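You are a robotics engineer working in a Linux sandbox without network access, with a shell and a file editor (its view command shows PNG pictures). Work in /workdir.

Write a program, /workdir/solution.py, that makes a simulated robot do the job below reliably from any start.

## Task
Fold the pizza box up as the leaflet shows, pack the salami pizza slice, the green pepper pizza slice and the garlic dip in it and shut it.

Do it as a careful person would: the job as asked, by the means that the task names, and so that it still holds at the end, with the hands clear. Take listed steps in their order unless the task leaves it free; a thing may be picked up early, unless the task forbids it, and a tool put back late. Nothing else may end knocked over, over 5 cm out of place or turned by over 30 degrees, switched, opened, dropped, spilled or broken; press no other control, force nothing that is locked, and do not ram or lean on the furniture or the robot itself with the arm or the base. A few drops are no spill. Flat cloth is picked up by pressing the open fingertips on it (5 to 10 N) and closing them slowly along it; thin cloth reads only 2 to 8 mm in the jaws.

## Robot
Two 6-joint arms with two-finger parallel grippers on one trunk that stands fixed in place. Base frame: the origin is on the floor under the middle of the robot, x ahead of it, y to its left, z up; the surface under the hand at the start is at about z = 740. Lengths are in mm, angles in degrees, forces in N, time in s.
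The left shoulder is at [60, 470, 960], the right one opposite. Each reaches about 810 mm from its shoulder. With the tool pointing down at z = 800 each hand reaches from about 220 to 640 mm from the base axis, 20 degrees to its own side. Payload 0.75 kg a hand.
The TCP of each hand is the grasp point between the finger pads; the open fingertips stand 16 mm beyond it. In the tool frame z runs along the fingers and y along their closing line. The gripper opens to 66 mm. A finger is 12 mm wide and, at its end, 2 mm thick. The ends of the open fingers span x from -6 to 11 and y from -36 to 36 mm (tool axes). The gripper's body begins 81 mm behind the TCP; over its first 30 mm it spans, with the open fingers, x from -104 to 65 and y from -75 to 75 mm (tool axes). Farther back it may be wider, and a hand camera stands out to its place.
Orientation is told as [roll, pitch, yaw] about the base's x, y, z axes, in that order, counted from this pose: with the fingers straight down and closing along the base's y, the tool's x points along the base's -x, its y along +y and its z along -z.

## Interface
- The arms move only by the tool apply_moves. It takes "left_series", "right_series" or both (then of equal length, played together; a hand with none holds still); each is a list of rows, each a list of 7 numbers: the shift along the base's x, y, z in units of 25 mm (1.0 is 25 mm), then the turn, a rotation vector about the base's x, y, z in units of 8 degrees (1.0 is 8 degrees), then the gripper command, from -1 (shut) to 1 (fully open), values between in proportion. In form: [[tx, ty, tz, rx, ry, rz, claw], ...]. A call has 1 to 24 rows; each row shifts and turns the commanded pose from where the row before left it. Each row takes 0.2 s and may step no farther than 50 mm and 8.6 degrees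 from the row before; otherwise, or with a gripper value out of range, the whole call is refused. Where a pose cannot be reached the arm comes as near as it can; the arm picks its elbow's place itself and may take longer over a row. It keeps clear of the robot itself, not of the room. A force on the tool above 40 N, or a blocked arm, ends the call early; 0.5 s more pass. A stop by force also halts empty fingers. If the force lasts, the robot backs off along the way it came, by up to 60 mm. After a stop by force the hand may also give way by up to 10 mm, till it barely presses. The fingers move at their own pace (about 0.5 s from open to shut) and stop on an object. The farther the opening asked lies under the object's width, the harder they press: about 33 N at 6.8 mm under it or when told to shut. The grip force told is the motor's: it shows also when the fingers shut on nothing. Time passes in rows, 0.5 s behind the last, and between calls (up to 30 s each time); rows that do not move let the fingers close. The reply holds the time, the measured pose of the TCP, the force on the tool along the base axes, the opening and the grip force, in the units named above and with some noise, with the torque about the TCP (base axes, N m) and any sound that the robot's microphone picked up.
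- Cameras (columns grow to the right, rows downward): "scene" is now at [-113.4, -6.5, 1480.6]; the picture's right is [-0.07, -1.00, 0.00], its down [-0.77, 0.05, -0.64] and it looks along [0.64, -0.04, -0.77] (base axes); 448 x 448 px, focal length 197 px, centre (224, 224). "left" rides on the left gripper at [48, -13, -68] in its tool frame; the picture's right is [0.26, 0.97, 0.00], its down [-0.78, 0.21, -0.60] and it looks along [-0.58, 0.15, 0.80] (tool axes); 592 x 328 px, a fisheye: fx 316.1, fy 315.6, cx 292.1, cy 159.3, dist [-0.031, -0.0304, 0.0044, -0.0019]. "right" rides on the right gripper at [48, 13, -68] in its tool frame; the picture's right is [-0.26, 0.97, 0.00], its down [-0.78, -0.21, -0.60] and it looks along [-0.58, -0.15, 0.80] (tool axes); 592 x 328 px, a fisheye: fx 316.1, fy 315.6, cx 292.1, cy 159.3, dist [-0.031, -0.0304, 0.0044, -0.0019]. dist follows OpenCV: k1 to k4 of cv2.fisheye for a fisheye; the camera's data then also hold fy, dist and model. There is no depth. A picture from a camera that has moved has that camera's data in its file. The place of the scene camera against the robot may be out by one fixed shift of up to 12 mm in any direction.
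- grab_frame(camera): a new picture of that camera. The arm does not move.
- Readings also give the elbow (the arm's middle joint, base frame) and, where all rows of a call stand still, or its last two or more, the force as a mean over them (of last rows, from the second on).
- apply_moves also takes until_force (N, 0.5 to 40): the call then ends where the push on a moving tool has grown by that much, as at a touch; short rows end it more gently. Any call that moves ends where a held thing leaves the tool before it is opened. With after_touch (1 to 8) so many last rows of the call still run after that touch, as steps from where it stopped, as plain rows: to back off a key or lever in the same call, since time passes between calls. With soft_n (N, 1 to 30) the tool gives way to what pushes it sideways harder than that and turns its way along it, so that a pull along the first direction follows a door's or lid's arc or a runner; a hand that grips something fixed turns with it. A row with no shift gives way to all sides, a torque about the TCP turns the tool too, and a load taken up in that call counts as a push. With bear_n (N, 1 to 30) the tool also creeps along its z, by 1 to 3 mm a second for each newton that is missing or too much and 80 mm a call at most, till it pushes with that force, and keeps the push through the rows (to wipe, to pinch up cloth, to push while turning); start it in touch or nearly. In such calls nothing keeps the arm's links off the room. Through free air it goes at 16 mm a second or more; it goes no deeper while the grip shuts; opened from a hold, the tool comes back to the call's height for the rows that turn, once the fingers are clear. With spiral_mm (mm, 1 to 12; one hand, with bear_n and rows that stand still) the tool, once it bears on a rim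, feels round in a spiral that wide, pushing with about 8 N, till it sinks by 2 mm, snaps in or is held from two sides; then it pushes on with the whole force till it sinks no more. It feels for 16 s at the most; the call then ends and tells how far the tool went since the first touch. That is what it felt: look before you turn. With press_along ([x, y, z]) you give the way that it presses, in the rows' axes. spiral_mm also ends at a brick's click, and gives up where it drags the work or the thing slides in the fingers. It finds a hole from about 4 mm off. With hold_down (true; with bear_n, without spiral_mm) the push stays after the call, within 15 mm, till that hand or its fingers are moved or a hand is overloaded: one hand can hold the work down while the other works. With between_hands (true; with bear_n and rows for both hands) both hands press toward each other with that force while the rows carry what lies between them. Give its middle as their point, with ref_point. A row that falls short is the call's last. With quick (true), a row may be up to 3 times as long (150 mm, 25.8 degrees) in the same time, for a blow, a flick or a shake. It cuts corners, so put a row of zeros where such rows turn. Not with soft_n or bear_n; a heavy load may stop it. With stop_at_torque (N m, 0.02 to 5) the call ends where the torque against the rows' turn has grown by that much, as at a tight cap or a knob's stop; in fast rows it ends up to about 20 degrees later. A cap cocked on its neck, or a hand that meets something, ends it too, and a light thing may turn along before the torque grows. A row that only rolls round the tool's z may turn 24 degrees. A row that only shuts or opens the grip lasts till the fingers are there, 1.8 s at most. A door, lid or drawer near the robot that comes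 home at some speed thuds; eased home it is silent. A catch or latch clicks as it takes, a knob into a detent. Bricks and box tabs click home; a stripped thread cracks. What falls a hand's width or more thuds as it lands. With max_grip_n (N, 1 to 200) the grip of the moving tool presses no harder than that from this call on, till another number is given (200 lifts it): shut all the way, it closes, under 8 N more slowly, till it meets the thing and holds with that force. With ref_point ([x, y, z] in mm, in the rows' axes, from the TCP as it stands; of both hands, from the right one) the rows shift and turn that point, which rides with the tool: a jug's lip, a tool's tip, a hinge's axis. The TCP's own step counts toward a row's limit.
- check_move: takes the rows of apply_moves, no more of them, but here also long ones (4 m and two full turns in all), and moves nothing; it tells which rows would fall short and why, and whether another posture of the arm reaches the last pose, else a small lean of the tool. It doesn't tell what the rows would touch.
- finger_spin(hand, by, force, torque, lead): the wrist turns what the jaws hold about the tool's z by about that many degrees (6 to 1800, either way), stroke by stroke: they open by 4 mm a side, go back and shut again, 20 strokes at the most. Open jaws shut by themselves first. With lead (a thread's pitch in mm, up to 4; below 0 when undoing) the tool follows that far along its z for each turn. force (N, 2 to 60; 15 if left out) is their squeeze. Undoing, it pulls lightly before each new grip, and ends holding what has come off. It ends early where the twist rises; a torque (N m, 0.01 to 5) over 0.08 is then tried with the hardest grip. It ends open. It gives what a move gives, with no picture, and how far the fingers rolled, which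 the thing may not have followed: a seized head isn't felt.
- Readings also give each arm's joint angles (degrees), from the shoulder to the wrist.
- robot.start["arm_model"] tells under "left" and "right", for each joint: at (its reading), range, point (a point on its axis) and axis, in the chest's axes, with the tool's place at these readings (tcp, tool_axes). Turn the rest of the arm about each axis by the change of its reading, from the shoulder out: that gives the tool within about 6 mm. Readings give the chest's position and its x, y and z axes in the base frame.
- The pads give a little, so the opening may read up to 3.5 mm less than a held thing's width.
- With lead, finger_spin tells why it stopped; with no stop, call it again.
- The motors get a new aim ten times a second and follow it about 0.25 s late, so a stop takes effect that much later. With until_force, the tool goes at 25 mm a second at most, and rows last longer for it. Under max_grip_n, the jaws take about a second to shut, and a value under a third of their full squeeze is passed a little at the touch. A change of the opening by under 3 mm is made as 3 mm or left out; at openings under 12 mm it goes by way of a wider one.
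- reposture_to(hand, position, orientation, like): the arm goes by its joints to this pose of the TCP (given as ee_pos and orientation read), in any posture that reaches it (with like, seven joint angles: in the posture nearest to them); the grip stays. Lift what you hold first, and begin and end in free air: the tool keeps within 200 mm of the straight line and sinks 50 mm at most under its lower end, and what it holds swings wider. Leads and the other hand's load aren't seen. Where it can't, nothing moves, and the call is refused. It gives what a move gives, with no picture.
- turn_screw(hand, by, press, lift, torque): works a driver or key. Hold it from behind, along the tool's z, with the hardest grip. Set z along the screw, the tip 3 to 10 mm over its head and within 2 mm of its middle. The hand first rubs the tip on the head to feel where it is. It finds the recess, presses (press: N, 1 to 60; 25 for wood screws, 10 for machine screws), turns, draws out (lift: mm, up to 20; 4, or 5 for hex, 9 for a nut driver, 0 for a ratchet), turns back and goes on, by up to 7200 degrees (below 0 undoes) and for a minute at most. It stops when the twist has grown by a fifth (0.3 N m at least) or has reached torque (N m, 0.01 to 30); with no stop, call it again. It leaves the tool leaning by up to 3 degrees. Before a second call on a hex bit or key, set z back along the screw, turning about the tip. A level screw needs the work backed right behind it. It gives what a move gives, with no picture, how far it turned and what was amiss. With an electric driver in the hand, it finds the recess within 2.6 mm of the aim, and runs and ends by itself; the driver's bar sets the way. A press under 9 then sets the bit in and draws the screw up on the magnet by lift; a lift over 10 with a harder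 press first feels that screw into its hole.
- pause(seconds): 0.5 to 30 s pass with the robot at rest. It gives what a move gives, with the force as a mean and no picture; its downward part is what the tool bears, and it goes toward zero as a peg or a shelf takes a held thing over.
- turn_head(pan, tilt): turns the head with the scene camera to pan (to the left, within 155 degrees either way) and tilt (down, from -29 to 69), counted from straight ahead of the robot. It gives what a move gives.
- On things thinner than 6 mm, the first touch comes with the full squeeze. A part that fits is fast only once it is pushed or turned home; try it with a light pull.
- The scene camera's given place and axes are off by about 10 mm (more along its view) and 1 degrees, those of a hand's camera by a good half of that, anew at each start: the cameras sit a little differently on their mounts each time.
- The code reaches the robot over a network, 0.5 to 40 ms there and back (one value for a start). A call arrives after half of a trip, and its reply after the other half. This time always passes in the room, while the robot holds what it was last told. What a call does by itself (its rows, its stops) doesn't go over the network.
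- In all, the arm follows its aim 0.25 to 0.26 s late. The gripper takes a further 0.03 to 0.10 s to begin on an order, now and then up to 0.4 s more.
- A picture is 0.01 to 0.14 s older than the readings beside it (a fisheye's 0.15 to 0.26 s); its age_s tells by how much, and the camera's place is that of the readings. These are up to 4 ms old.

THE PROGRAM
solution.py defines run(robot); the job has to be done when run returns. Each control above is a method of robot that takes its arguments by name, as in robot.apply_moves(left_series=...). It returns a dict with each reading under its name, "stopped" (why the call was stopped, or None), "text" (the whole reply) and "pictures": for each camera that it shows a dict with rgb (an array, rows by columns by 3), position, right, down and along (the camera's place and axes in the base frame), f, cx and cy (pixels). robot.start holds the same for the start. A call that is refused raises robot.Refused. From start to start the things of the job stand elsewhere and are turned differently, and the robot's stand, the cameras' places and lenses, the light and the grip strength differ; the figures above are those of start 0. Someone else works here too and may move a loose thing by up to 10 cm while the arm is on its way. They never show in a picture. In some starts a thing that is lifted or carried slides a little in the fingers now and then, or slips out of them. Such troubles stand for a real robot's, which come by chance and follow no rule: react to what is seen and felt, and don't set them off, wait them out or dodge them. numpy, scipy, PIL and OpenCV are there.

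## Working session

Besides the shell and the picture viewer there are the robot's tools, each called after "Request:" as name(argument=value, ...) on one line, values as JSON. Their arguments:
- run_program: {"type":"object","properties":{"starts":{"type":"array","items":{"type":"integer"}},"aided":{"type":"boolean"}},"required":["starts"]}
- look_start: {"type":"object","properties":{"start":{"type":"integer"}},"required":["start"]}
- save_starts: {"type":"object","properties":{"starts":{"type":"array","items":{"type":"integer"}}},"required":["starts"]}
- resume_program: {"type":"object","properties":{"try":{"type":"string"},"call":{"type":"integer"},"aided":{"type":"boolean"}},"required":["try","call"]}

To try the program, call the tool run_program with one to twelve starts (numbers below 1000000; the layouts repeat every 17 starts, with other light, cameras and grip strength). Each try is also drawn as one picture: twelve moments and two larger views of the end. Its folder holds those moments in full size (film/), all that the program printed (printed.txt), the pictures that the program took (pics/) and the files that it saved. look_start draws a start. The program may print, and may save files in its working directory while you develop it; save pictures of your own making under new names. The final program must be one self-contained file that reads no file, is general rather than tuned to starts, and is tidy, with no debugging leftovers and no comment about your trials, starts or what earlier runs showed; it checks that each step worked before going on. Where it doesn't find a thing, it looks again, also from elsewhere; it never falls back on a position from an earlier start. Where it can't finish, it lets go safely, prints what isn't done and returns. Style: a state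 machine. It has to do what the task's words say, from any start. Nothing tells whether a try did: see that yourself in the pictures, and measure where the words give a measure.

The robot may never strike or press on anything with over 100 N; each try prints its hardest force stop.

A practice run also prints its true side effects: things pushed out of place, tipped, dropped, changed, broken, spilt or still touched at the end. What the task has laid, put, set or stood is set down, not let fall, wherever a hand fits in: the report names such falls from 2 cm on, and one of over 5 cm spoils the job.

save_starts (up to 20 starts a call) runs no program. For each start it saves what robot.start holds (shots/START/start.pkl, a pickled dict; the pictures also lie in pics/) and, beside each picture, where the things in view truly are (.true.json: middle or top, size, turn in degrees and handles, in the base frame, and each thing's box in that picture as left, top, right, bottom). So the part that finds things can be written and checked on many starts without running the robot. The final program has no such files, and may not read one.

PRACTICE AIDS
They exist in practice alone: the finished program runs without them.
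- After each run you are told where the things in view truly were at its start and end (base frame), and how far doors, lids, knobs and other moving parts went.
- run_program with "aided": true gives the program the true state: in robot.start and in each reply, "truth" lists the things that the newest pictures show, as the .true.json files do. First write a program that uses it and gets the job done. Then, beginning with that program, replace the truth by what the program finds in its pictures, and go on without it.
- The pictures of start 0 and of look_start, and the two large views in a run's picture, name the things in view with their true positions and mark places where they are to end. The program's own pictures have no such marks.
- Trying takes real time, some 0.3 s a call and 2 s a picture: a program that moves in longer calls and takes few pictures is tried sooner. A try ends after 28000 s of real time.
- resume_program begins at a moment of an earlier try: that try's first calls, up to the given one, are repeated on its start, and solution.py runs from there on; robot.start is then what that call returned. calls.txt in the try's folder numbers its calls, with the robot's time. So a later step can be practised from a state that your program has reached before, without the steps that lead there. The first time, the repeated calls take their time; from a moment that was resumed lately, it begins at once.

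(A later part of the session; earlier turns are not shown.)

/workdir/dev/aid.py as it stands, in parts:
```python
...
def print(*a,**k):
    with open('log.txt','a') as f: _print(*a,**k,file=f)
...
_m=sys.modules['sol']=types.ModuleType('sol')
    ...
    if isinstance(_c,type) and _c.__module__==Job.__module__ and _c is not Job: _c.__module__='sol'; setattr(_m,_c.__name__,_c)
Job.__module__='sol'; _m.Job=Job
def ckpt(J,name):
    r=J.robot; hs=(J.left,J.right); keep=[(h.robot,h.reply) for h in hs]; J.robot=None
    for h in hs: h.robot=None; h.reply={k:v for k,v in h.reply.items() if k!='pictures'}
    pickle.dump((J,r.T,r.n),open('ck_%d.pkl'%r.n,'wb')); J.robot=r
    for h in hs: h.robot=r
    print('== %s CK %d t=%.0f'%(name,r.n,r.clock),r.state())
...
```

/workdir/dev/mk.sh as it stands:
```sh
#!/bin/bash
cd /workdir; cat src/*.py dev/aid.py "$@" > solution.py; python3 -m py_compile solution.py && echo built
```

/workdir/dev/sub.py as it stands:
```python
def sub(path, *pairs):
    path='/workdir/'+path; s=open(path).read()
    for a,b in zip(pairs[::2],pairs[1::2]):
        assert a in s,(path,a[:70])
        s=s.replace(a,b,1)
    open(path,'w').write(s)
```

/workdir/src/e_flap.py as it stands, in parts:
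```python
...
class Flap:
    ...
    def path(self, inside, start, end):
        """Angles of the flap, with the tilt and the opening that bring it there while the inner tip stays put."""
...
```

```bash
cd /workdir && cat src/i_food.py src/j_job.py
```

```text
# ---------------------------------------------------------------- the food

def cheese(x, y):
    return np.where((abs(y) < (x + 75) / 4 - 3) & (x < 17), 0.0, np.nan)


def salami_pattern(x, y):
    """Redness of a thing's top round the place where it is gripped; a slice's crust lies toward x."""
    return cheese(x, y) + sum(np.clip((radius + 1 - np.hypot(x - a, y - b)) / 2, 0, 1)
                              for a, b, radius in ((-24, 2.5, 9), (10.7, 9.8, 9.6), (2.2, -8.8, 8.6)))


def pepper_pattern(x, y):
    return cheese(x, y) - sum(np.clip(1.4 - abs(np.hypot(x - a, y - b) - 7.2) / 2, 0, 1)
                              * ((x - a) * cos(gap) + (y - b) * sin(gap) < 3)
                              for a, b, gap in ((-30, 0.6, 55), (4.5, 9.7, 92), (-3.6, -9.5, -5)))


def dip_pattern(x, y):
    radius = np.hypot(x, y)
    return np.where(abs(radius - 25.5) < 7, np.clip(radius - 25.5, -1, 1), np.nan)


class Food:
    """A thing to pack. Its pose is the middle of its top where it is gripped, and its turn."""

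    CARRY = 66

    def __init__(self, name, pattern, slot, likeness, height=12.0, width=39.0, depth=9.0, grip=4.5):
        self.name, self.pattern, self.slot = name, pattern, vec(*slot, 2 * HALF_CARD + height)
        self.likeness, self.height, self.width, self.depth, self.grip = likeness, height, width, depth, grip
        self.round = pattern is dip_pattern
        self.pose = self.taking = self.placing = None

    def find(self, view, support):
        """The pose at which the thing shows in a picture, lying at about this level; None if it does not."""
        redness = np.where(view.light > 55, view.warmth - 0.1, 0).astype(np.float32)
        corner = view.on_level(view.centre, support + self.height) - vec(260, 260, 0)
        x, y = np.meshgrid(*[np.arange(0, 520, 2.0)] * 2)
        above = sample(redness, view.project(corner + np.dstack([x, y, 0 * x])))
        x, y = np.meshgrid(*[np.arange(-56, 57, 2.0)] * 2)
        matches = []
        for turn in range(0, 1 if self.round else 360, 8):
            pattern = self.pattern(x * cos(turn) + y * sin(turn), y * cos(turn) - x * sin(turn))
            mean = np.isfinite(pattern) / np.isfinite(pattern).sum()
            pattern = np.nan_to_num((pattern - np.nanmean(pattern)) / np.nanstd(pattern))
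            variance = cv2.filter2D(above ** 2, -1, mean) - cv2.filter2D(above, -1, mean) ** 2
            score = cv2.filter2D(above, -1, pattern * mean) / np.sqrt(variance + 0.02 ** 2)
            matches.append((score.max(), cv2.minMaxLoc(score)[3], turn))
        _, cell, turn = max(matches)
        pose, self.match = self.refine(view, redness, np.r_[corner + 2 * vec(*cell, 0), turn])
        return pose if self.match > self.likeness and abs(pose[2] - support - self.height) < 30 else None

    def refine(self, view, redness, pose):
        x, y = np.meshgrid(*[np.arange(-56, 57, 1.0)] * 2)
        pattern = self.pattern(x, y)
        points, pattern = np.dstack([x, y, 0 * x])[np.isfinite(pattern)], pattern[np.isfinite(pattern)]

        def mismatch(trial):
            pixels = view.project(trial[:3] + points @ rot_z(trial[3]).T)
            shown = view.shows(pixels) & (sample(view.light, pixels) > 55)
            if shown.mean() < 0.6:
                return 1.0
            cov = np.cov(pattern[shown], sample(redness, pixels[shown]))
            return -cov[0, 1] / math.sqrt((cov[0, 0] + 1e-6) * (cov[1, 1] + 0.02 ** 2))

        best = minimize(mismatch, pose, method='Nelder-Mead',
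                        options={'initial_simplex': pose + np.vstack([np.zeros(4), np.diag([2, 2, 5, 4])]), 'xatol': 0.05})
        return best.x, -best.fun

    def lies_in(self, belief, pose):
        """Whether the thing at this pose lies on the box's floor, at its own place."""
        miss = belief.local(pose[:3]) - self.slot
        return norm(miss[:2]) < 11 and miss[2] < 12 and (self.round or abs(wrap(pose[3] - belief.x[38] + 90)) < 12)

    def grips(self, belief, hand):
        """The tool's axes for taking the thing and for setting it down."""
        def leaning(point, turn, lean):
            R = rot(np.cross(UP, hand.homeward(point)) * lean) @ rot_z(turn) @ DOWNWARD
            return [(point - self.depth * UP, R), (np.r_[point[:2], TABLE + 82], R)]

        start, goal, options = self.pose[:3], belief.place(self.slot), []
        for lean, flip in itertools.product((0, 3, 6, 9, 12, 16, 22, 30), (180, 0)):
            if self.round:
                last, swing = belief.x[38] + flip, bearing(hand.homeward(goal)) - bearing(hand.homeward(start))
                options.append((leaning(start, last - swing, lean), leaning(goal, last, lean)))
            else:
                options += [(leaning(start, self.pose[3] + flip, lean), leaning(goal, belief.x[38] - 90 + flip, other))
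                            for other in (0, 3, 6)]
        taking, placing = max(options, key=lambda pair: min(2, *map(hand.ease, pair)))
        return taking[0][1], placing[0][1]

    def take(self, belief, hand):
        """Close in on the thing by sight and grip it lightly."""
        for _ in range(4):
            R, self.placing = self.grips(belief, hand)
            in_box = abs(belief.local(self.pose[:3])[:2]).max() < 130
            hand.travel(self.pose[:3] + (45 if in_box else 28) * UP, R, width=66).settle()
            before, self.pose = self.pose, self.find(hand.picture(), self.pose[2] - self.height)
            self.note(hand, 'hover', self.pose)
            if self.pose is None:
                raise Trouble('the %s is gone from its place' % self.name)
            if norm(self.pose[:3] - before[:3]) < 8:
                break
        self.taking = R if self.round else rot_z(self.pose[3] - before[3]) @ R
        hand.move(self.pose[:3] + 14 * UP, self.taking, width=min(66, self.width + 16), rows=2).settle(1.5)
        hand.move(self.pose[:3] - self.depth * UP, rows=4).settle(1.5)
        hand.move(width=0).run(max_grip_n=self.grip)
        self.note(hand, 'gripped', self.pose)
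        if not self.held(hand):
            raise Trouble('the %s is not in the jaws' % self.name)

    def held(self, hand):
        return -20 < hand.opening() - self.width < 12

    def carry(self, belief, hand):
        """Bring the thing over its place in the box. Returns its pose as seen there."""
        level = max(belief.x[39] + self.CARRY + self.height - self.depth, hand.goal()[2] + 10)
        hand.move(hand.goal() + 10 * UP, rows=2).move(np.r_[hand.goal()[:2], level], step=12)
        hand.swing(np.r_[belief.place(self.slot)[:2], level], self.placing).settle()
        if not self.held(hand):
            raise Trouble('the %s has slipped out' % self.name)
        expected = np.r_[hand.point() + self.depth * UP, belief.x[38] - 90]
        seen = self.find(hand.picture(), expected[2] - self.height)
        self.note(hand, 'held', seen)
        return seen if seen is not None and norm(seen[:3] - expected[:3]) < 25 else expected

    def put(self, belief, hand, pose):
        """Set the thing down from where it hangs now, and let go."""
        p, R = hand.pose()
        turn, goal = 0 if self.round else wrap(belief.x[38] - 90 - pose[3]), belief.place(self.slot)
        lowest = goal[2] - self.height + pose[2] - hand.point(TIP)[2] + 1
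        hand.move(np.r_[goal[:2], pose[2]], rot_z(np.clip(turn, -20, 20)) @ hand.aim[1], at=(pose[:3] - p) @ R)
        hand.move(goal + 20 * UP, step=12).settle(1.5).move(np.r_[goal[:2], max(goal[2], lowest)], rows=5).run()
        self.note(hand, 'set', None)
        hand.move(width=hand.opening() + 11).move(rows=2).move(hand.goal() + 70 * UP, step=15).run(True)
        self.pose = np.r_[goal, belief.x[38] - 90]

    def put_back(self, hand):
        if self.held(hand):
            hand.travel(self.pose[:3] - self.depth * UP, self.taking).attempt()


def foods():
    return [Food('salami pizza slice', salami_pattern, (-34, -22), 0.82, height=13.5, depth=10.5),
            Food('green pepper pizza slice', pepper_pattern, (34, -22), 0.68),
            Food('garlic dip', dip_pattern, (0, 45), 0.75, height=24, width=50, depth=13, grip=6)]


# ---------------------------------------------------------------- the job

EARS = ('front ear+', 'front ear-', 'back ear-', 'back ear+')
BASE_SPOT, LID_SPOT, LID_END = (0, 20), (0, 215), (0, 300)

# The angle that a crease should keep by itself and the least that will do; how far and how long it is pressed over.
# Wings must clear the side walls, while the flap stays a little open: its spring is what holds the lid shut.
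Fold = collections.namedtuple('Fold', 'goal least first most seconds')
SIDE_FOLD, WING_FOLD, FLAP_FOLD = Fold(82, 76, 141, 142, 30), Fold(88, 86, 150, 165, 8), Fold(80, 76, 139, 155, 4)


def one_of(crease, *angles, spread=8):
    return [{crease: (angle, spread)} for angle in angles]


def chain(creases, *states, spread=7):
    return [{crease: (angle, spread) for crease, angle in zip(creases, state)} for state in states]


class Job:
    """A state machine: each state looks, acts, checks the outcome and returns the state to go on with."""

    def __init__(self, robot):
        self.robot, self.belief, self.room = robot, Belief(), None
        self.left, self.right = Hand(robot, self.belief, 'left'), Hand(robot, self.belief, 'right')
        self.left.partner, self.right.partner = self.right, self.left
        self.guesses, self.lost, self.foods = [{}], True, foods()
        self.state, self.visits, self.troubles = 'survey', collections.Counter(), collections.Counter()

    def run(self):
        while self.state != 'done':
            self.visits[self.state] += 1
            if self.visits[self.state] > 9 or self.troubles[self.state] > 4:
                print('Not done: the step "%s" did not work, and what follows it is left.' % self.state)
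                break
            try:
                if self.lost and self.state != 'survey':
                    self.find_again()
                self.state = getattr(self, self.state)()
            except Trouble as trouble:
                print('%s: %s' % (self.state, trouble))
                self.troubles[self.state] += 1
                self.withdraw()
        self.withdraw()

    # ------------------------------------------------------------ looking

    def vantage(self, hand, u, v, z=120, heading=None):
        point = self.belief.place(vec(u, v, z))
        return hand.vantage(point, -hand.homeward(point) if heading is None else self.belief.direction(vec(*heading, 0)))

    def glance(self, hand):
        """Fit the box to the hand's picture."""
        belief, view = self.belief, hand.picture()
        fit = belief.explain(view, hand.name, hand.joints(), self.guesses, self.room)
        self.note(hand, view, fit)
        if fit.count < 10 or fit.share < 0.7:
            raise Trouble('the box does not look as it should')
        belief.accept(fit)
        belief.aim_camera(view, hand.name, hand.joints(), belief.x)
        hand.aim = hand.pose()
        if all(belief.spread(crease) < 0.75 * spread for crease, (_, spread) in self.guesses[0].items()):
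            self.guesses = [{}]
        return view

    def look(self, hand, pose):
        """A glance from a pose, which is asked for anew if the box has moved."""
        for _ in range(3):
            self.go(hand, *pose())
            before, view = self.belief.x[36:38].copy(), self.glance(hand)
            if norm(self.belief.x[36:38] - before) < 20:
                break
        return view

    def peek(self, hand, *where, **heading):
        return self.look(hand, lambda: self.vantage(hand, *where, **heading))

    def scene(self):
        """A picture of the table with the hands out of the way; the head turns elsewhere after each failure."""
        self.park(self.left, self.right)
        pan, tilt = ((0, 55), (-18, 60), (18, 48))[sum(self.troubles.values()) % 3]
        self.robot.turn_head(pan=pan, tilt=tilt)
        return View(self.robot.grab_frame(camera='scene')['pictures']['scene'])

    def locate(self, view):
        pose = self.room.find_box(view, self.belief) + np.r_[self.room.offset, 0]
        for index, value, spread in zip((36, 37, 38), pose, (14, 14, 3)):
            self.belief.assume(index, value, spread)
        return pose

    def find_again(self):
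        self.locate(self.scene())
        self.peek(self.right, 0, 0, 150)
        self.lost = False

    def seek(self, food):
        """Look for a thing where it was seen last, or on the board, and then ever farther round that place."""
        middle = self.room.board + self.room.offset if food.pose is None else food.pose[:2]
        for step in sorted(itertools.product(range(-270, 271, 90), range(-440, 441, 110)), key=norm):
            x, y = middle + step
            pose = self.left.vantage(vec(max(x, 275), y + 90, TABLE + 130), vec(0, -1, 0))
            if x > 200 and self.room.inside(vec(x, y)) > 0 and self.left.ease([pose]) > 2:
                self.go(self.left, *pose)
                found = food.find(self.left.picture(), TABLE + 8)
                food.note(self.left, 'seek', found)
                if found is not None:
                    food.pose = found
                    return
        raise Trouble('the %s is not to be found' % food.name)

    # ------------------------------------------------------------ moving the hands and the box

    def park(self, *hands):
        for hand in hands:
            point = vec(310, 560 * SIDE[hand.name], 940)
            if norm(hand.goal(TIP) - point) > 30:
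                hand.move(hand.goal() - 15 * hand.aim[1][:, 2])
                hand.travel(point, DOWNWARD, width=66, height=130).run(True)

    def go(self, hand, point, R):
        """Take an empty hand to a pose; the other one makes way unless it holds the box down."""
        other = hand.partner
        if not other.force.any() and norm((other.goal(TIP) - point)[:2]) < 350:
            self.park(other)
        if hand.force.any():
            hand.move(hand.goal() + 25 * UP)
        hand.travel(point, R, width=66).run(True)

    def withdraw(self):
        """Let go of whatever is held and take both hands away."""
        self.lost = True
        for hand in (self.right, self.left):
            for _ in range(3):
                try:
                    hand.restart()
                    hand.move(width=min(66, hand.opening() + 12), rows=2).attempt()
                    self.park(hand)
                    break
                except Trouble as trouble:
                    print('withdrawing: %s' % trouble)

    def hold(self, spot):
        if not self.left.presses_at(self.belief.place(vec(*spot, 3))):
            self.peek(self.left, 0, 320 if spot[1] > 100 else -60)
            pin(self.belief, self.left, spot, 27)

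    def flat(self):
        return max(self.belief.angle('side+'), self.belief.angle('side-')) < 65

    def best_pose(self, need, usual):
        """The pose near a usual one that leaves the next step most reach and room (None: as it is), and its cost."""
        belief, now = self.belief, self.belief.x[36:39]
        card, flat, usual = belief.local(belief.edge_points())[::3], self.flat(), vec(*usual)

        def distance(pose):
            return norm(pose[:2] - usual[:2]) / 20 + (0 if flat else abs(wrap(pose[2] - usual[2])) / 8)

        def cost(pose):
            slack = self.room.slack(card, pose) - 10
            return distance(pose) + max(0, 10 - (min(slack, need(belief.variant(pose))) if slack > -20 else slack - 60))

        least, best = cost(now) - 5, None
        yaws = [now[2]] if flat else usual[2] + np.arange(-24, 25, 8)
        for pose in sorted((vec(usual[0] + dx, usual[1] + dy, yaw) for dx in range(-75, 136, 15)
                            for dy in range(-120, 121, 20) for yaw in yaws), key=distance):
            if distance(pose) > least:
                break
            if (value := cost(pose)) < least:
                least, best = value, pose
        return best, least

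    def arrange(self, need, *usual):
        for _ in range(4):
            goal, _ = self.best_pose(need, usual)
            if goal is None:
                return
            self.park(self.left)
            self.peek(self.right, 0, 0)
            if self.flat():
                drag(self.belief, self.right, goal)
            else:
                carry(self.belief, self.right, self.room.route(self.belief, goal))
            self.peek(self.right, 0, 0)

    def flap_need(self, name, spot):
        def need(belief):
            flap = Flap(belief, self.right, name)
            return min(flap.ease(), self.left.ease(pin_poses(belief, self.left, spot)),
                       self.room.inside(flap.place(flap.length + 8, 0)))
        return need

    def ears_need(self, belief):
        return min(self.left.ease(pin_poses(belief, self.left, LID_END)),
                   *[self.right.ease(ear_poses(belief, self.right, name, (0, 55, 110, 165))) for name in EARS])

    def front_need(self, belief):
        front = Front(belief, self.left)
        return min(front.ease(front.upright) + 2, self.right.ease([front.holding_pose()]), self.left.ease([front_pose(belief)]),
                   *[self.room.inside(belief.place(vec(u, 0, 0))) + 20 for u in (-88, 88)])

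    def lid_need(self, belief):
        lid = Lid(belief, self.right)
        slots = [(belief.place(food.slot + 60 * UP), DOWNWARD) for food in self.foods if not food.round]
        return min(lid.ease(), self.right.ease(lid.lifting()), self.left.ease([front_pose(belief)]), self.left.ease(slots) + 5)

    def crease(self, name, fold, spot, *usual):
        """Crack a flat flap, sweep it up and press it over, till it stays at the goal by itself."""
        def flap():
            return Flap(self.belief, self.right, name)

        out, presses, end = -40 if self.belief.angle(name) > 78 else 15, 0, fold.first
        for _ in range(14):
            if self.guesses == [{}]:
                self.arrange(self.flap_need(name, spot), *usual)
            self.hold(spot)
            self.look(self.right, lambda: flap().hover(out))
            angle, out = self.belief.angle(name), 15
            if angle >= (fold.goal if presses < 3 else fold.least) and self.belief.spread(name) < 5:
                return
            if self.belief.spread(name) >= 5:
                out = -40
            elif self.best_pose(self.flap_need(name, spot), usual)[0] is not None:
                continue
            elif angle < 14:
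                self.guesses = one_of(name, 28, 4)
                flap().crack()
            elif angle < 62:
                self.guesses = one_of(name, 70, 45, 22)
                flap().sweep(140)
            elif presses < 4:
                end = min(fold.most, end + (fold.goal + 3 - angle) / 0.7) if presses else end
                self.guesses, out, presses = one_of(name, fold.goal + 4, 70, 45), -40, presses + 1
                flap().press_over(end, fold.seconds)
            else:
                break
        raise Trouble('the %s does not stay up' % name)

    # ------------------------------------------------------------ the states

    def survey(self):
        view = self.scene()
        self.room = room = Room(view)
        pose = self.locate(view)
        room.mark_things(view, self.belief)
        for u, v, z, heading in ((0, 0, 170, (0.7, 0.7)), (0, -40, 120, (0.8, -0.6)), (20, 60, 110, (-0.2, 1))):
            self.peek(self.right, u, v, z, heading=heading)
        room.offset, self.lost = self.belief.x[36:38] - pose[:2], False
        return 'fold_sides'

    def fold_sides(self):
        usual = (420, -285, 0)
        for name in sorted(('side+', 'side-'), key=lambda side: (side not in self.guesses[0],
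                                                                 self.best_pose(self.flap_need(side, LID_SPOT), usual)[1])):
            if self.belief.angle(name) < SIDE_FOLD.least or name in self.guesses[0]:
                self.crease(name, SIDE_FOLD, LID_SPOT, *usual)
                for end in ('front ear', 'back ear'):
                    self.belief.expect(end + name[-1], -6, 5)
        return 'fold_ears'

    def fold_ears(self):
        for name in EARS:
            s, end = (1 if '+' in name else -1), (1 if 'back' in name else -1)
            for attempt in range(4):
                if self.belief.angle(name) > 86 and name not in self.guesses[0]:
                    break
                self.arrange(self.ears_need, 405, -295, 0)
                self.hold(LID_END)
                self.guesses = one_of(name, self.belief.angle(name), -35, spread=6)
                self.peek(self.right, s * -10, end * 70, 75, heading=(s * 0.8, end * 0.6))
                self.guesses = one_of(name, self.belief.angle(name), 60, 92)
                fold_ear(self.belief, self.right, name, 160 + 2 * attempt, 8 + 7 * attempt)
                self.guesses = one_of(name, 92, 60, 0, spread=6)
                self.peek(self.right, s * -10, end * 70, 75, heading=(s * 0.8, end * 0.6))
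                self.guesses = [{}]
            else:
                raise Trouble('the %s does not stay in' % name)
        return 'raise_front'

    def raise_front(self):
        belief, left, right = self.belief, self.left, self.right
        self.arrange(self.front_need, 375, -90, 173)
        self.peek(right, 0, -60)
        self.peek(left, 0, -240, 110, heading=(0, 1))
        front = Front(belief, left)
        self.guesses = chain(('front', 'top', 'inner'), (33, 33, 0), (0, 30, 0), (33, 0, 0), (0, 0, 0))
        front.scoop(right)
        front.hold_down(right)
        front.bend_top()
        right.move(right.goal() + 20 * UP).move(right.goal() + 60 * UP + 60 * front.inward).run(True)
        pin(belief, right, (0, 45), 24, 15)
        front.raise_wall()
        self.peek(left, 0, -220, 130, heading=(0, 1))
        return 'roll_front' if belief.angle('front') > 18 else 'raise_front'

    def roll_front(self):
        belief, left = self.belief, self.left
        if not self.right.presses_at(belief.place(vec(0, 45, 3))):
            self.peek(self.right, 0, 0)
            pin(belief, self.right, (0, 45), 24, 15)
            self.peek(left, 0, -220, 130, heading=(0, 1))
        self.guesses, left.clicks = chain(('front', 'top', 'inner'), (90, 80, 100), (51, 54, 48), (40, 40, 10)), 0
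        front = Front(belief, left)
        if front.angles().sum() < 110:
            front.roll_over()
        else:
            front.roll_again()
        front.tuck()
        self.peek(left, 0, -170, 120, heading=(0, 1))
        return 'lock_front' if belief.angle('front') > 80 else 'roll_front'

    def lock_front(self):
        for u, force in ((0, 22), (35, 26), (-35, 26)):
            if self.left.clicks < 2 or u == 0:
                press_front(self.belief, self.left, force, u)
                self.left.move(self.left.goal() + 30 * UP, rows=2).run()
        if not self.left.clicks:
            return 'roll_front'
        for crease in ('front', 'top', 'inner', 'side+', 'side-', 'front ear+', 'front ear-'):
            self.belief.expect(crease, 90, 1.5)
        self.guesses = [{}]
        self.park(self.left)
        return 'crease_lid'

    def crease_lid(self):
        for name, fold, usual in (('wing+', WING_FOLD, (430, -70, 180)), ('wing-', WING_FOLD, (420, -20, 173)),
                                  ('flap', FLAP_FOLD, (420, -40, 175))):
            if self.belief.angle(name) < fold.least or name in self.guesses[0]:
                self.crease(name, fold, BASE_SPOT, *usual)
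        return 'raise_lid'

    def behind_lid(self):
        if self.guesses == [{}]:
            self.guesses = [{crease: (self.belief.angle(crease), 4) for crease in ('back', 'lid')}]
        self.peek(self.right, 0, 340, 170 + self.belief.angle('back'), heading=(0, -1))

    def steady_front(self):
        self.peek(self.left, 0, -150, heading=(0, 1))
        press_front(self.belief, self.left, 22)

    def raise_lid(self):
        lid = Lid(self.belief, self.right)
        if lid.angle() < 10:
            self.arrange(self.lid_need, 400, 20, 180)
        self.steady_front()
        self.behind_lid()
        lid = Lid(self.belief, self.right)
        if lid.angle() < 10:
            self.guesses = chain(('back', 'lid'), (14, 0), (0, 0), spread=4)
            lid.lift()
        elif lid.angle() < 22:
            self.guesses = chain(('back', 'lid'), (32, 0), (30, 15), (14, 0))
            lid.get_under()
            lid.push(lid.angle(), 100)
            lid.push(100, 20).move(self.right.goal() - 50 * lid.forward).attempt()
        else:
            return 'pack'
        self.behind_lid()
        return 'pack' if lid.angle() >= 22 else 'raise_lid'

    def pack(self):
        belief, left = self.belief, self.left
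        view = self.peek(left, 0, -110, 135, heading=(0, 1))
        for food in self.foods:
            pose = food.find(view, TABLE + 3)
            food.note(left, 'in box', pose)
            if pose is None or not food.lies_in(belief, pose):
                break
        else:
            return 'shut'
        self.seek(food)
        self.behind_lid()
        food.take(belief, left)
        try:
            pose = food.carry(belief, left)
            self.glance(self.right)
            food.put(belief, left, pose)
        except Trouble:
            food.put_back(left)
            raise
        return 'pack'

    def shut(self):
        left, right = self.left, self.right
        self.steady_front()
        self.behind_lid()
        lid = Lid(self.belief, right)
        self.guesses = [{'back': (88, 1.5), 'lid': (angle, 5)} for angle in (90, 74, 55)] + chain(('back', 'lid'), (55, 40), (40, 20))
        lid.get_under()
        lid.push(lid.angle(), 125).run()
        lid.enter(125, 138, 'a wing')
        lid.enter(138, 150, 'a wing')
        right.note('a150')
        lid.tuck_flap(left)
        lid.press_home()
        self.peek(right, 110, 20, 200, heading=(-1, 0))
        return 'done' if lid.angle() > 172 else 'shut'


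def run(robot):
    Job(robot).run()
```

```bash
cd /workdir && python3 - <<'E'
import sys; sys.path.insert(0,'dev')
from sub import sub
sub('dev/aid.py',"Job.__module__='sol'; _m.Job=Job","for _c in (salami_pattern,pepper_pattern,dip_pattern): _c.__module__='sol'; setattr(_m,_c.__name__,_c)\nJob.__module__='sol'; _m.Job=Job",
"    pickle.dump((J,r.T,r.n),open('ck_%d.pkl'%r.n,'wb')); J.robot=r","    try: pickle.dump((J,r.T,r.n),open('ck_%d.pkl'%r.n,'wb'))\n    except Exception as e: print('NOCK',e)\n    J.robot=r")
E
dev/mk.sh; (timeout 60 python3 dev/mock.py 0 1500; head -5 /tmp/mock/log.txt)
```

```text
built
== survey CK 0 t=0 539,-265,741 y5 t0 
 #7 look r n133 1.00 s0.2 at 540,-266,5 off 1,-1,0.0 z-0.0 
 #10 look r n89 1.00 s0.4 at 540,-265,5 off 1,-0,-0.1 z-0.0 
 #13 look r n106 1.00 s0.3 at 540,-265,5 off 1,0,-0.1 z-0.0 
== fold_sides CK 13 t=19 539,-265,741 y5 t0 
```

```bash
cd /workdir && cat src/d_hand.py src/g_lid.py
```

```text
# ---------------------------------------------------------------- moving a hand

PLAY = vec(0.26, 0.65, 0.4, 0.15, 0.2, 0.25)
STIFFNESS = vec(72, 290, 225, 115, 125, 30)
UNBORNE = vec(13.1, 4.6, 2.6)
NO_FORCE = np.zeros(3)


class Trouble(Exception):
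    """A step did not go as it should."""


class Hand:
    """One arm. Moves are asked for where things truly are; joint errors, sag and play are made up for."""

    def __init__(self, robot, belief, name):
        self.robot, self.belief, self.name = robot, belief, name
        self.reply, self.queue, self.clicks, self.partner = robot.start, [], 0, None
        self.width = self.opening()
        self.restart()

    def restart(self):
        q = self.joints()
        self.told = q + self.give(q, TIP, NO_FORCE)
        self.rest = self.told.copy()
        self.aim, self.force, self.at, self.queue = self.pose(), NO_FORCE, TIP, []

    def press_again(self, reply):
        """A stop leaves both arms where they stand, so a hand that was pressing has to do so anew."""
        point, R, at, force = self.goal(), self.aim[1], self.at, self.force
        self.reply = reply
        self.restart()
        if force.any():
            self.move(point, R, at=at, force=force, rows=2).attempt()

    def presses_at(self, point):
        return self.force.any() and norm(self.point(TIP) - point) < 25

    def reading(self, what):
        return self.reply[self.name + '_' + what]

    def opening(self):
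        return self.reading('opening')

    def joints(self):
        rough = np.array(self.reading('joint angles'), float)[[0, 1, 3, 4, 5, 6]]
        q = inverse(self.name, np.array(self.reading('ee_pos'), float), from_rpy(self.reading('orientation')), rough)
        return q if q is not None and abs(q - rough).max() < 1 else rough

    def pose(self):
        return forward(self.name, self.joints() + self.belief.joint_error(self.name))

    def point(self, at=None):
        p, R = self.pose()
        return p + R @ (self.at if at is None else at)

    def goal(self, at=None):
        return self.aim[0] + self.aim[1] @ (self.at if at is None else at)

    def solve(self, p, R):
        q = inverse(self.name, p, R, self.told)
        if q is None or (q < JOINT_LOW).any() or (q > JOINT_HIGH).any():
            raise Trouble('the %s hand cannot reach %s' % (self.name, p.round()))
        return q

    def margins(self, poses):
        """How many degrees the joints have kept from their limits up to each pose; negative once they cannot follow."""
        least, last = 40.0, None
        for point, R in poses:
            p = point - R @ TIP
            q = inverse(self.name, p, R, (0, 0, 90, 0, 90, 0) if last is None else last)
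            if q is None or (last is not None and abs(q - last).max() > 100):
                yield -50.0
                return
            least, last = min(least, *(q - JOINT_LOW), *(JOINT_HIGH - q), q[2] - 16, q[4] - 12, (p[0] - 245) / 2), q
            yield least

    def ease(self, poses):
        return min(self.margins(poses))

    def homeward(self, point):
        return unit((shoulder(self.name) - point) * vec(1, 1, 0))

    def vantage(self, point, heading):
        """A pose of the fingertips at a point, from which the camera looks roughly along a level direction."""
        yaw, axis = bearing(heading), np.cross(UP, self.homeward(point))
        poses = [(point, rot(axis * lean) @ rot_z(yaw + turn) @ DOWNWARD)
                 for turn in (0, -25, 25, -50, 50) for lean in (0, 10, 20, 30, 40)]
        return max(poses, key=lambda pose: min(10, self.ease([pose])))

    def give(self, q, at, force):
        """How far the soft joints must be commanded past q to bear the arm and to push with this force."""
        def work(joints):
            elbow, wrist, p, R = links(self.name, joints)
            return ((p + R @ at) @ force + UNBORNE @ vec(elbow[2], wrist[2], p[2])) / 1000
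        torque = (np.array([work(q + 0.1 * d) for d in np.eye(6)]) - work(q)) / math.radians(0.1)
        return np.degrees(torque / STIFFNESS)

    def add_row(self, q, width, force):
        self.aim, self.width, self.force = forward(self.name, q), width, force
        want = q - self.belief.joint_error(self.name) + self.give(q, self.at, force)
        change = want - self.rest
        told = np.where(abs(change) > 0.04, want + PLAY * np.sign(change), self.told)
        told[2] = max(told[2], 13.0)
        (p0, R0), (p1, R1) = forward(self.name, self.told), forward(self.name, told)
        self.told, self.rest = told, np.clip(self.rest, told - PLAY, told + PLAY)
        row = np.r_[(p1 - p0) / 25, rotvec(R1 @ R0.T) / 8]
        parts = int(max(norm(row[:3]) / 1.95, norm(row[3:]) / 1.06)) + 1
        self.queue += [[float(v) for v in row / parts] + [float(np.clip(width / 33 - 1, -1, 1))]] * parts

    def move(self, point=None, R=None, at=None, width=None, force=NO_FORCE, rows=1, step=30.0, turn=6.0):
        """Queue a straight move of the tool point `at`."""
        self.at = self.at if at is None else at
        start, R0, width0, force0 = self.goal(), self.aim[1], self.width, self.force
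        way = np.zeros(3) if point is None else point - start
        swing = np.zeros(3) if R is None else rotvec(R @ R0.T)
        width = width0 if width is None else width
        rows = max(rows, math.ceil(norm(way) / step), math.ceil(norm(swing) / turn))
        for t in np.arange(1, rows + 1) / rows:
            Rt = rot(swing * t) @ R0
            self.add_row(self.solve(start + way * t - Rt @ self.at, Rt), width0 + (width - width0) * t,
                         force0 + (force - force0) * t)
        return self

    def swing(self, point, R, at=TIP, width=None):
        """Queue a move that is straight in the joints, but does not sag between its ends."""
        self.at, floor = at, min(self.goal(TIP)[2], (point + R @ (TIP - at))[2])
        q0, q1 = self.solve(*self.aim), self.solve(point - R @ at, R)
        (p0, R0), (p1, R1) = self.aim, forward(self.name, q1)
        rows = math.ceil(max(norm(p1 - p0) / 38, norm(rotvec(R1 @ R0.T)) / 7, abs(q1 - q0).max() / 8, 1))
        for t in np.arange(1, rows + 1) / rows:
            q = q0 + (q1 - q0) * t
            p, R = forward(self.name, q)
            sag = floor - (p + R @ TIP)[2]
            raised = inverse(self.name, p + sag * UP, R, q) if sag > 3 and q[4] > 20 else None
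            self.add_row(q if raised is None else raised, self.width if width is None else width, NO_FORCE)
        return self

    def travel(self, point, R, at=TIP, width=None, height=75.0):
        """Queue a way to this pose that first rises over the table and the card near it, and comes down from above."""
        card, way = self.belief.edge_points(), np.linspace(self.goal(TIP), point, 20)
        near = np.linalg.norm(card[:, None, :2] - way[:, :2], axis=2).min(1) < 190
        level = np.max(card[near, 2] + 20, initial=TABLE + height)
        if self.goal(TIP)[2] < level - 2:
            self.move(*self.leaning_out(np.r_[self.goal(TIP)[:2], level], self.aim[1], TIP), at=TIP)
        self.swing(*self.leaning_out(np.r_[point[:2], max(point[2], level)], R, at), at, width)
        return self.move(point, R) if point[2] < level else self

    def leaning_out(self, point, R, at):
        """A pose, with the tool leaning as far outward as the arm's length asks for."""
        axis = np.cross(UP, self.homeward(point))
        for lean in range(0, 41, 4):
            leaning = rot(axis * lean) @ R
            q = inverse(self.name, point - leaning @ at, leaning)
            if q is not None and q[2] > 15:
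                return point, leaning
        return point, R

    def run(self, free=False, **options):
        """Play the queued rows. `free` says that they end clear of everything, so the drift can be measured."""
        rows, self.queue = self.queue, []
        for k in range(0, len(rows), 24):
            try:
                self.reply = self.robot.apply_moves(**{self.name + '_series': rows[k:k + 24]}, **options)
            except self.robot.Refused as refusal:
                self.restart()
                raise Trouble(str(refusal))
            self.clicks += self.reply['text'].count('click')
            if self.reply['stopped']:
                self.restart()
                self.partner.press_again(self.reply)
                raise Trouble(self.reply['stopped'])
            if 'out of reach' in self.reply['text']:
                self.restart()
                raise Trouble('the %s hand fell short' % self.name)
        if free:
            q = self.joints()
            drift = q + self.give(q, TIP, NO_FORCE) - self.rest
            self.told, self.rest = self.told + drift, self.rest + drift
        return self

    def attempt(self, **options):
        """Like run, for moves whose outcome is looked at afterwards; a stop only ends them early."""
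        try:
            self.run(**options)
        except Trouble:
            return False
        return True

    def wait(self, seconds):
        self.reply = self.robot.pause(seconds=seconds)

    def settle(self, within=2.0):
        """Finish a move in free air close to its goal."""
        self.run()
        for _ in range(3):
            miss = norm(self.point() - self.goal())
            if miss < within:
                break
            self.run(free=True).move().run()
            if miss > 6 and norm(self.point() - self.goal()) > 0.8 * miss:
                self.restart()
                raise Trouble('the %s hand is held up' % self.name)
        return self

    def picture(self):
        self.queue += [[0.0] * 6 + [float(np.clip(self.width / 33 - 1, -1, 1))]]
        self.run()
        view = View(self.robot.grab_frame(camera=self.name)['pictures'][self.name])
        if self.name not in self.belief.mounts:
            self.belief.mounts[self.name] = mount_from_fingers(self.name, view, self.opening())
        self.belief.aim_camera(view, self.name, self.joints(), self.belief.x)
        return view


# ---------------------------------------------------------------- the lid

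def front_pose(belief, u=0):
    return belief.place(vec(u, -86, 53)), facing(belief.direction(vec(0, 1, 0)), 30)


def press_front(belief, hand, force, u=0):
    """Both fingertips press on top of the rolled front wall."""
    point, R = front_pose(belief, u)
    hand.travel(point + 10 * UP, R, at=vec(-2.3, 0, 16), width=24, height=100).settle(3)
    hand.move(point, force=-3 * UP, rows=2).move(force=-force * UP, rows=2).attempt()


class Lid:
    """The moves of one hand on the back wall and the lid. Their angle is the sum of both creases."""

    NOSE = vec(7.6, 0, 16)

    def __init__(self, belief, hand):
        self.belief, self.hand = belief, hand
        self.forward = belief.direction(vec(0, -1, 0))

    def angle(self):
        return self.belief.angle('back') + self.belief.angle('lid')

    def spot(self, angle, along):
        back = min(angle - self.belief.angle('lid'), 90)
        turn, origin = self.belief.panel('lid', back=back, lid=angle - back)
        return origin + turn @ vec(0, 140.5 + along, -HALF_CARD)

    def lifting(self):
        options = []
        for name, s in (('wing+', 1), ('wing-', -1)):
            poses = []
            for angle in (0, 10, 20, 30, 40, 50, 60, 70, 55, 40, 25):
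                turn, origin = self.belief.panel(name, back=angle * 0.85, lid=angle * 0.15, **{name: 90})
                lag = 15 + angle / 4
                poses.append((origin + turn @ vec(s * 111, 232, 0), axes_from(turn @ vec(-s * cos(lag), -sin(lag), 0), turn[:, 2])))
            options.append(either_way(self.hand, poses))
        return max(options, key=self.hand.ease)

    def lift(self):
        """Take a wing by its faces and lift the lid off the table with it."""
        poses = self.lifting()
        take_wall(self.hand, poses)
        for point, R in poses[1:]:
            self.hand.move(point, R)
        self.hand.attempt()
        leave_wall(self.hand)

    def contact(self, angle):
        """The pose of the shut fingers that bear on the lid from behind; while it is low, its end rests on their flank.

        They keep sliding toward the hinge, so that their friction holds the box down.
        """
        lean = np.interp(angle, (15, 40, 100, 180), (28, 40, 40, 22))
        depth, slope = np.interp(angle, (10, 25, 60, 90, 130, 180), (28, 34, 34, 38, 58, 68)), max(angle, 101 - lean)
        return self.spot(angle, 173) - depth * (UP * sin(slope) - self.forward * cos(slope)), facing(self.forward, lean)

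    def ease(self):
        point, R = self.contact(15)
        return self.hand.ease([(point - 40 * self.forward, R)] + [self.contact(angle) for angle in (15, 45, 75, 105, 135, 160, 180)])

    def lean_on(self, angle, force=2.0, rows=1):
        self.hand.move(*self.contact(angle), at=self.NOSE, rows=rows, force=force * (self.forward * sin(angle) + UP * cos(angle)))

    def get_under(self):
        point, R = self.contact(self.angle())
        self.hand.travel(point - 40 * self.forward, R, at=self.NOSE, width=0).settle(4)
        self.hand.move(point, rows=2)

    def push(self, start, end):
        for angle in np.linspace(start, end, int(abs(end - start) / 6) + 2)[1:]:
            self.lean_on(angle)
        return self.hand

    def enter(self, start, end, what):
        """Push on, but no farther if the lid does not give way."""
        hand = self.push(start, end)
        if not hand.attempt() or hand.point()[2] - hand.goal()[2] > 6:
            hand.note('jam')
            raise Trouble('%s stands on the wall' % what)

    def tuck_flap(self, helper):
        """The other hand bends the flap in and goes down with it, till its edge is behind the front wall."""
        def face(angle, bend, along):
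            turn, origin = self.belief.panel('flap', back=90, lid=angle - 90, flap=bend)
            return origin + turn @ vec(0, 313.6 + along, -HALF_CARD)

        helper.move(helper.goal() + 8 * UP)
        helper.move(face(160, 104, 28) + 45 * self.forward, facing(-self.forward, 35), at=self.NOSE, rows=3).settle()
        self.push(150, 160).run()
        for angle, along, onward in ((160, 28, 163), (163, 29, 166), (166, 29, 170)):
            helper.move(face(angle, 108, along), force=-2 * self.forward, rows=3).run()
            helper.note('guide')
            self.lean_on(onward, 3, 2)
            self.hand.run()
            self.hand.note('a%d' % onward)
        helper.move(helper.goal() + 50 * self.forward + 20 * UP, rows=4).run(True)
        self.enter(170, 174, 'the flap')
        self.hand.note('a174')

    def press_home(self):
        hand = self.push(174, 180)
        self.lean_on(182, 14, 3)
        hand.move(hand.goal() - 4 * self.forward, force=-14 * UP - 4 * self.forward, rows=3).attempt()
        hand.note('down')
        hand.wait(15)
        hand.move(hand.goal() + 30 * UP, rows=10).move(hand.goal() + 60 * (UP - self.forward)).run(True)
        hand.note('off')
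```

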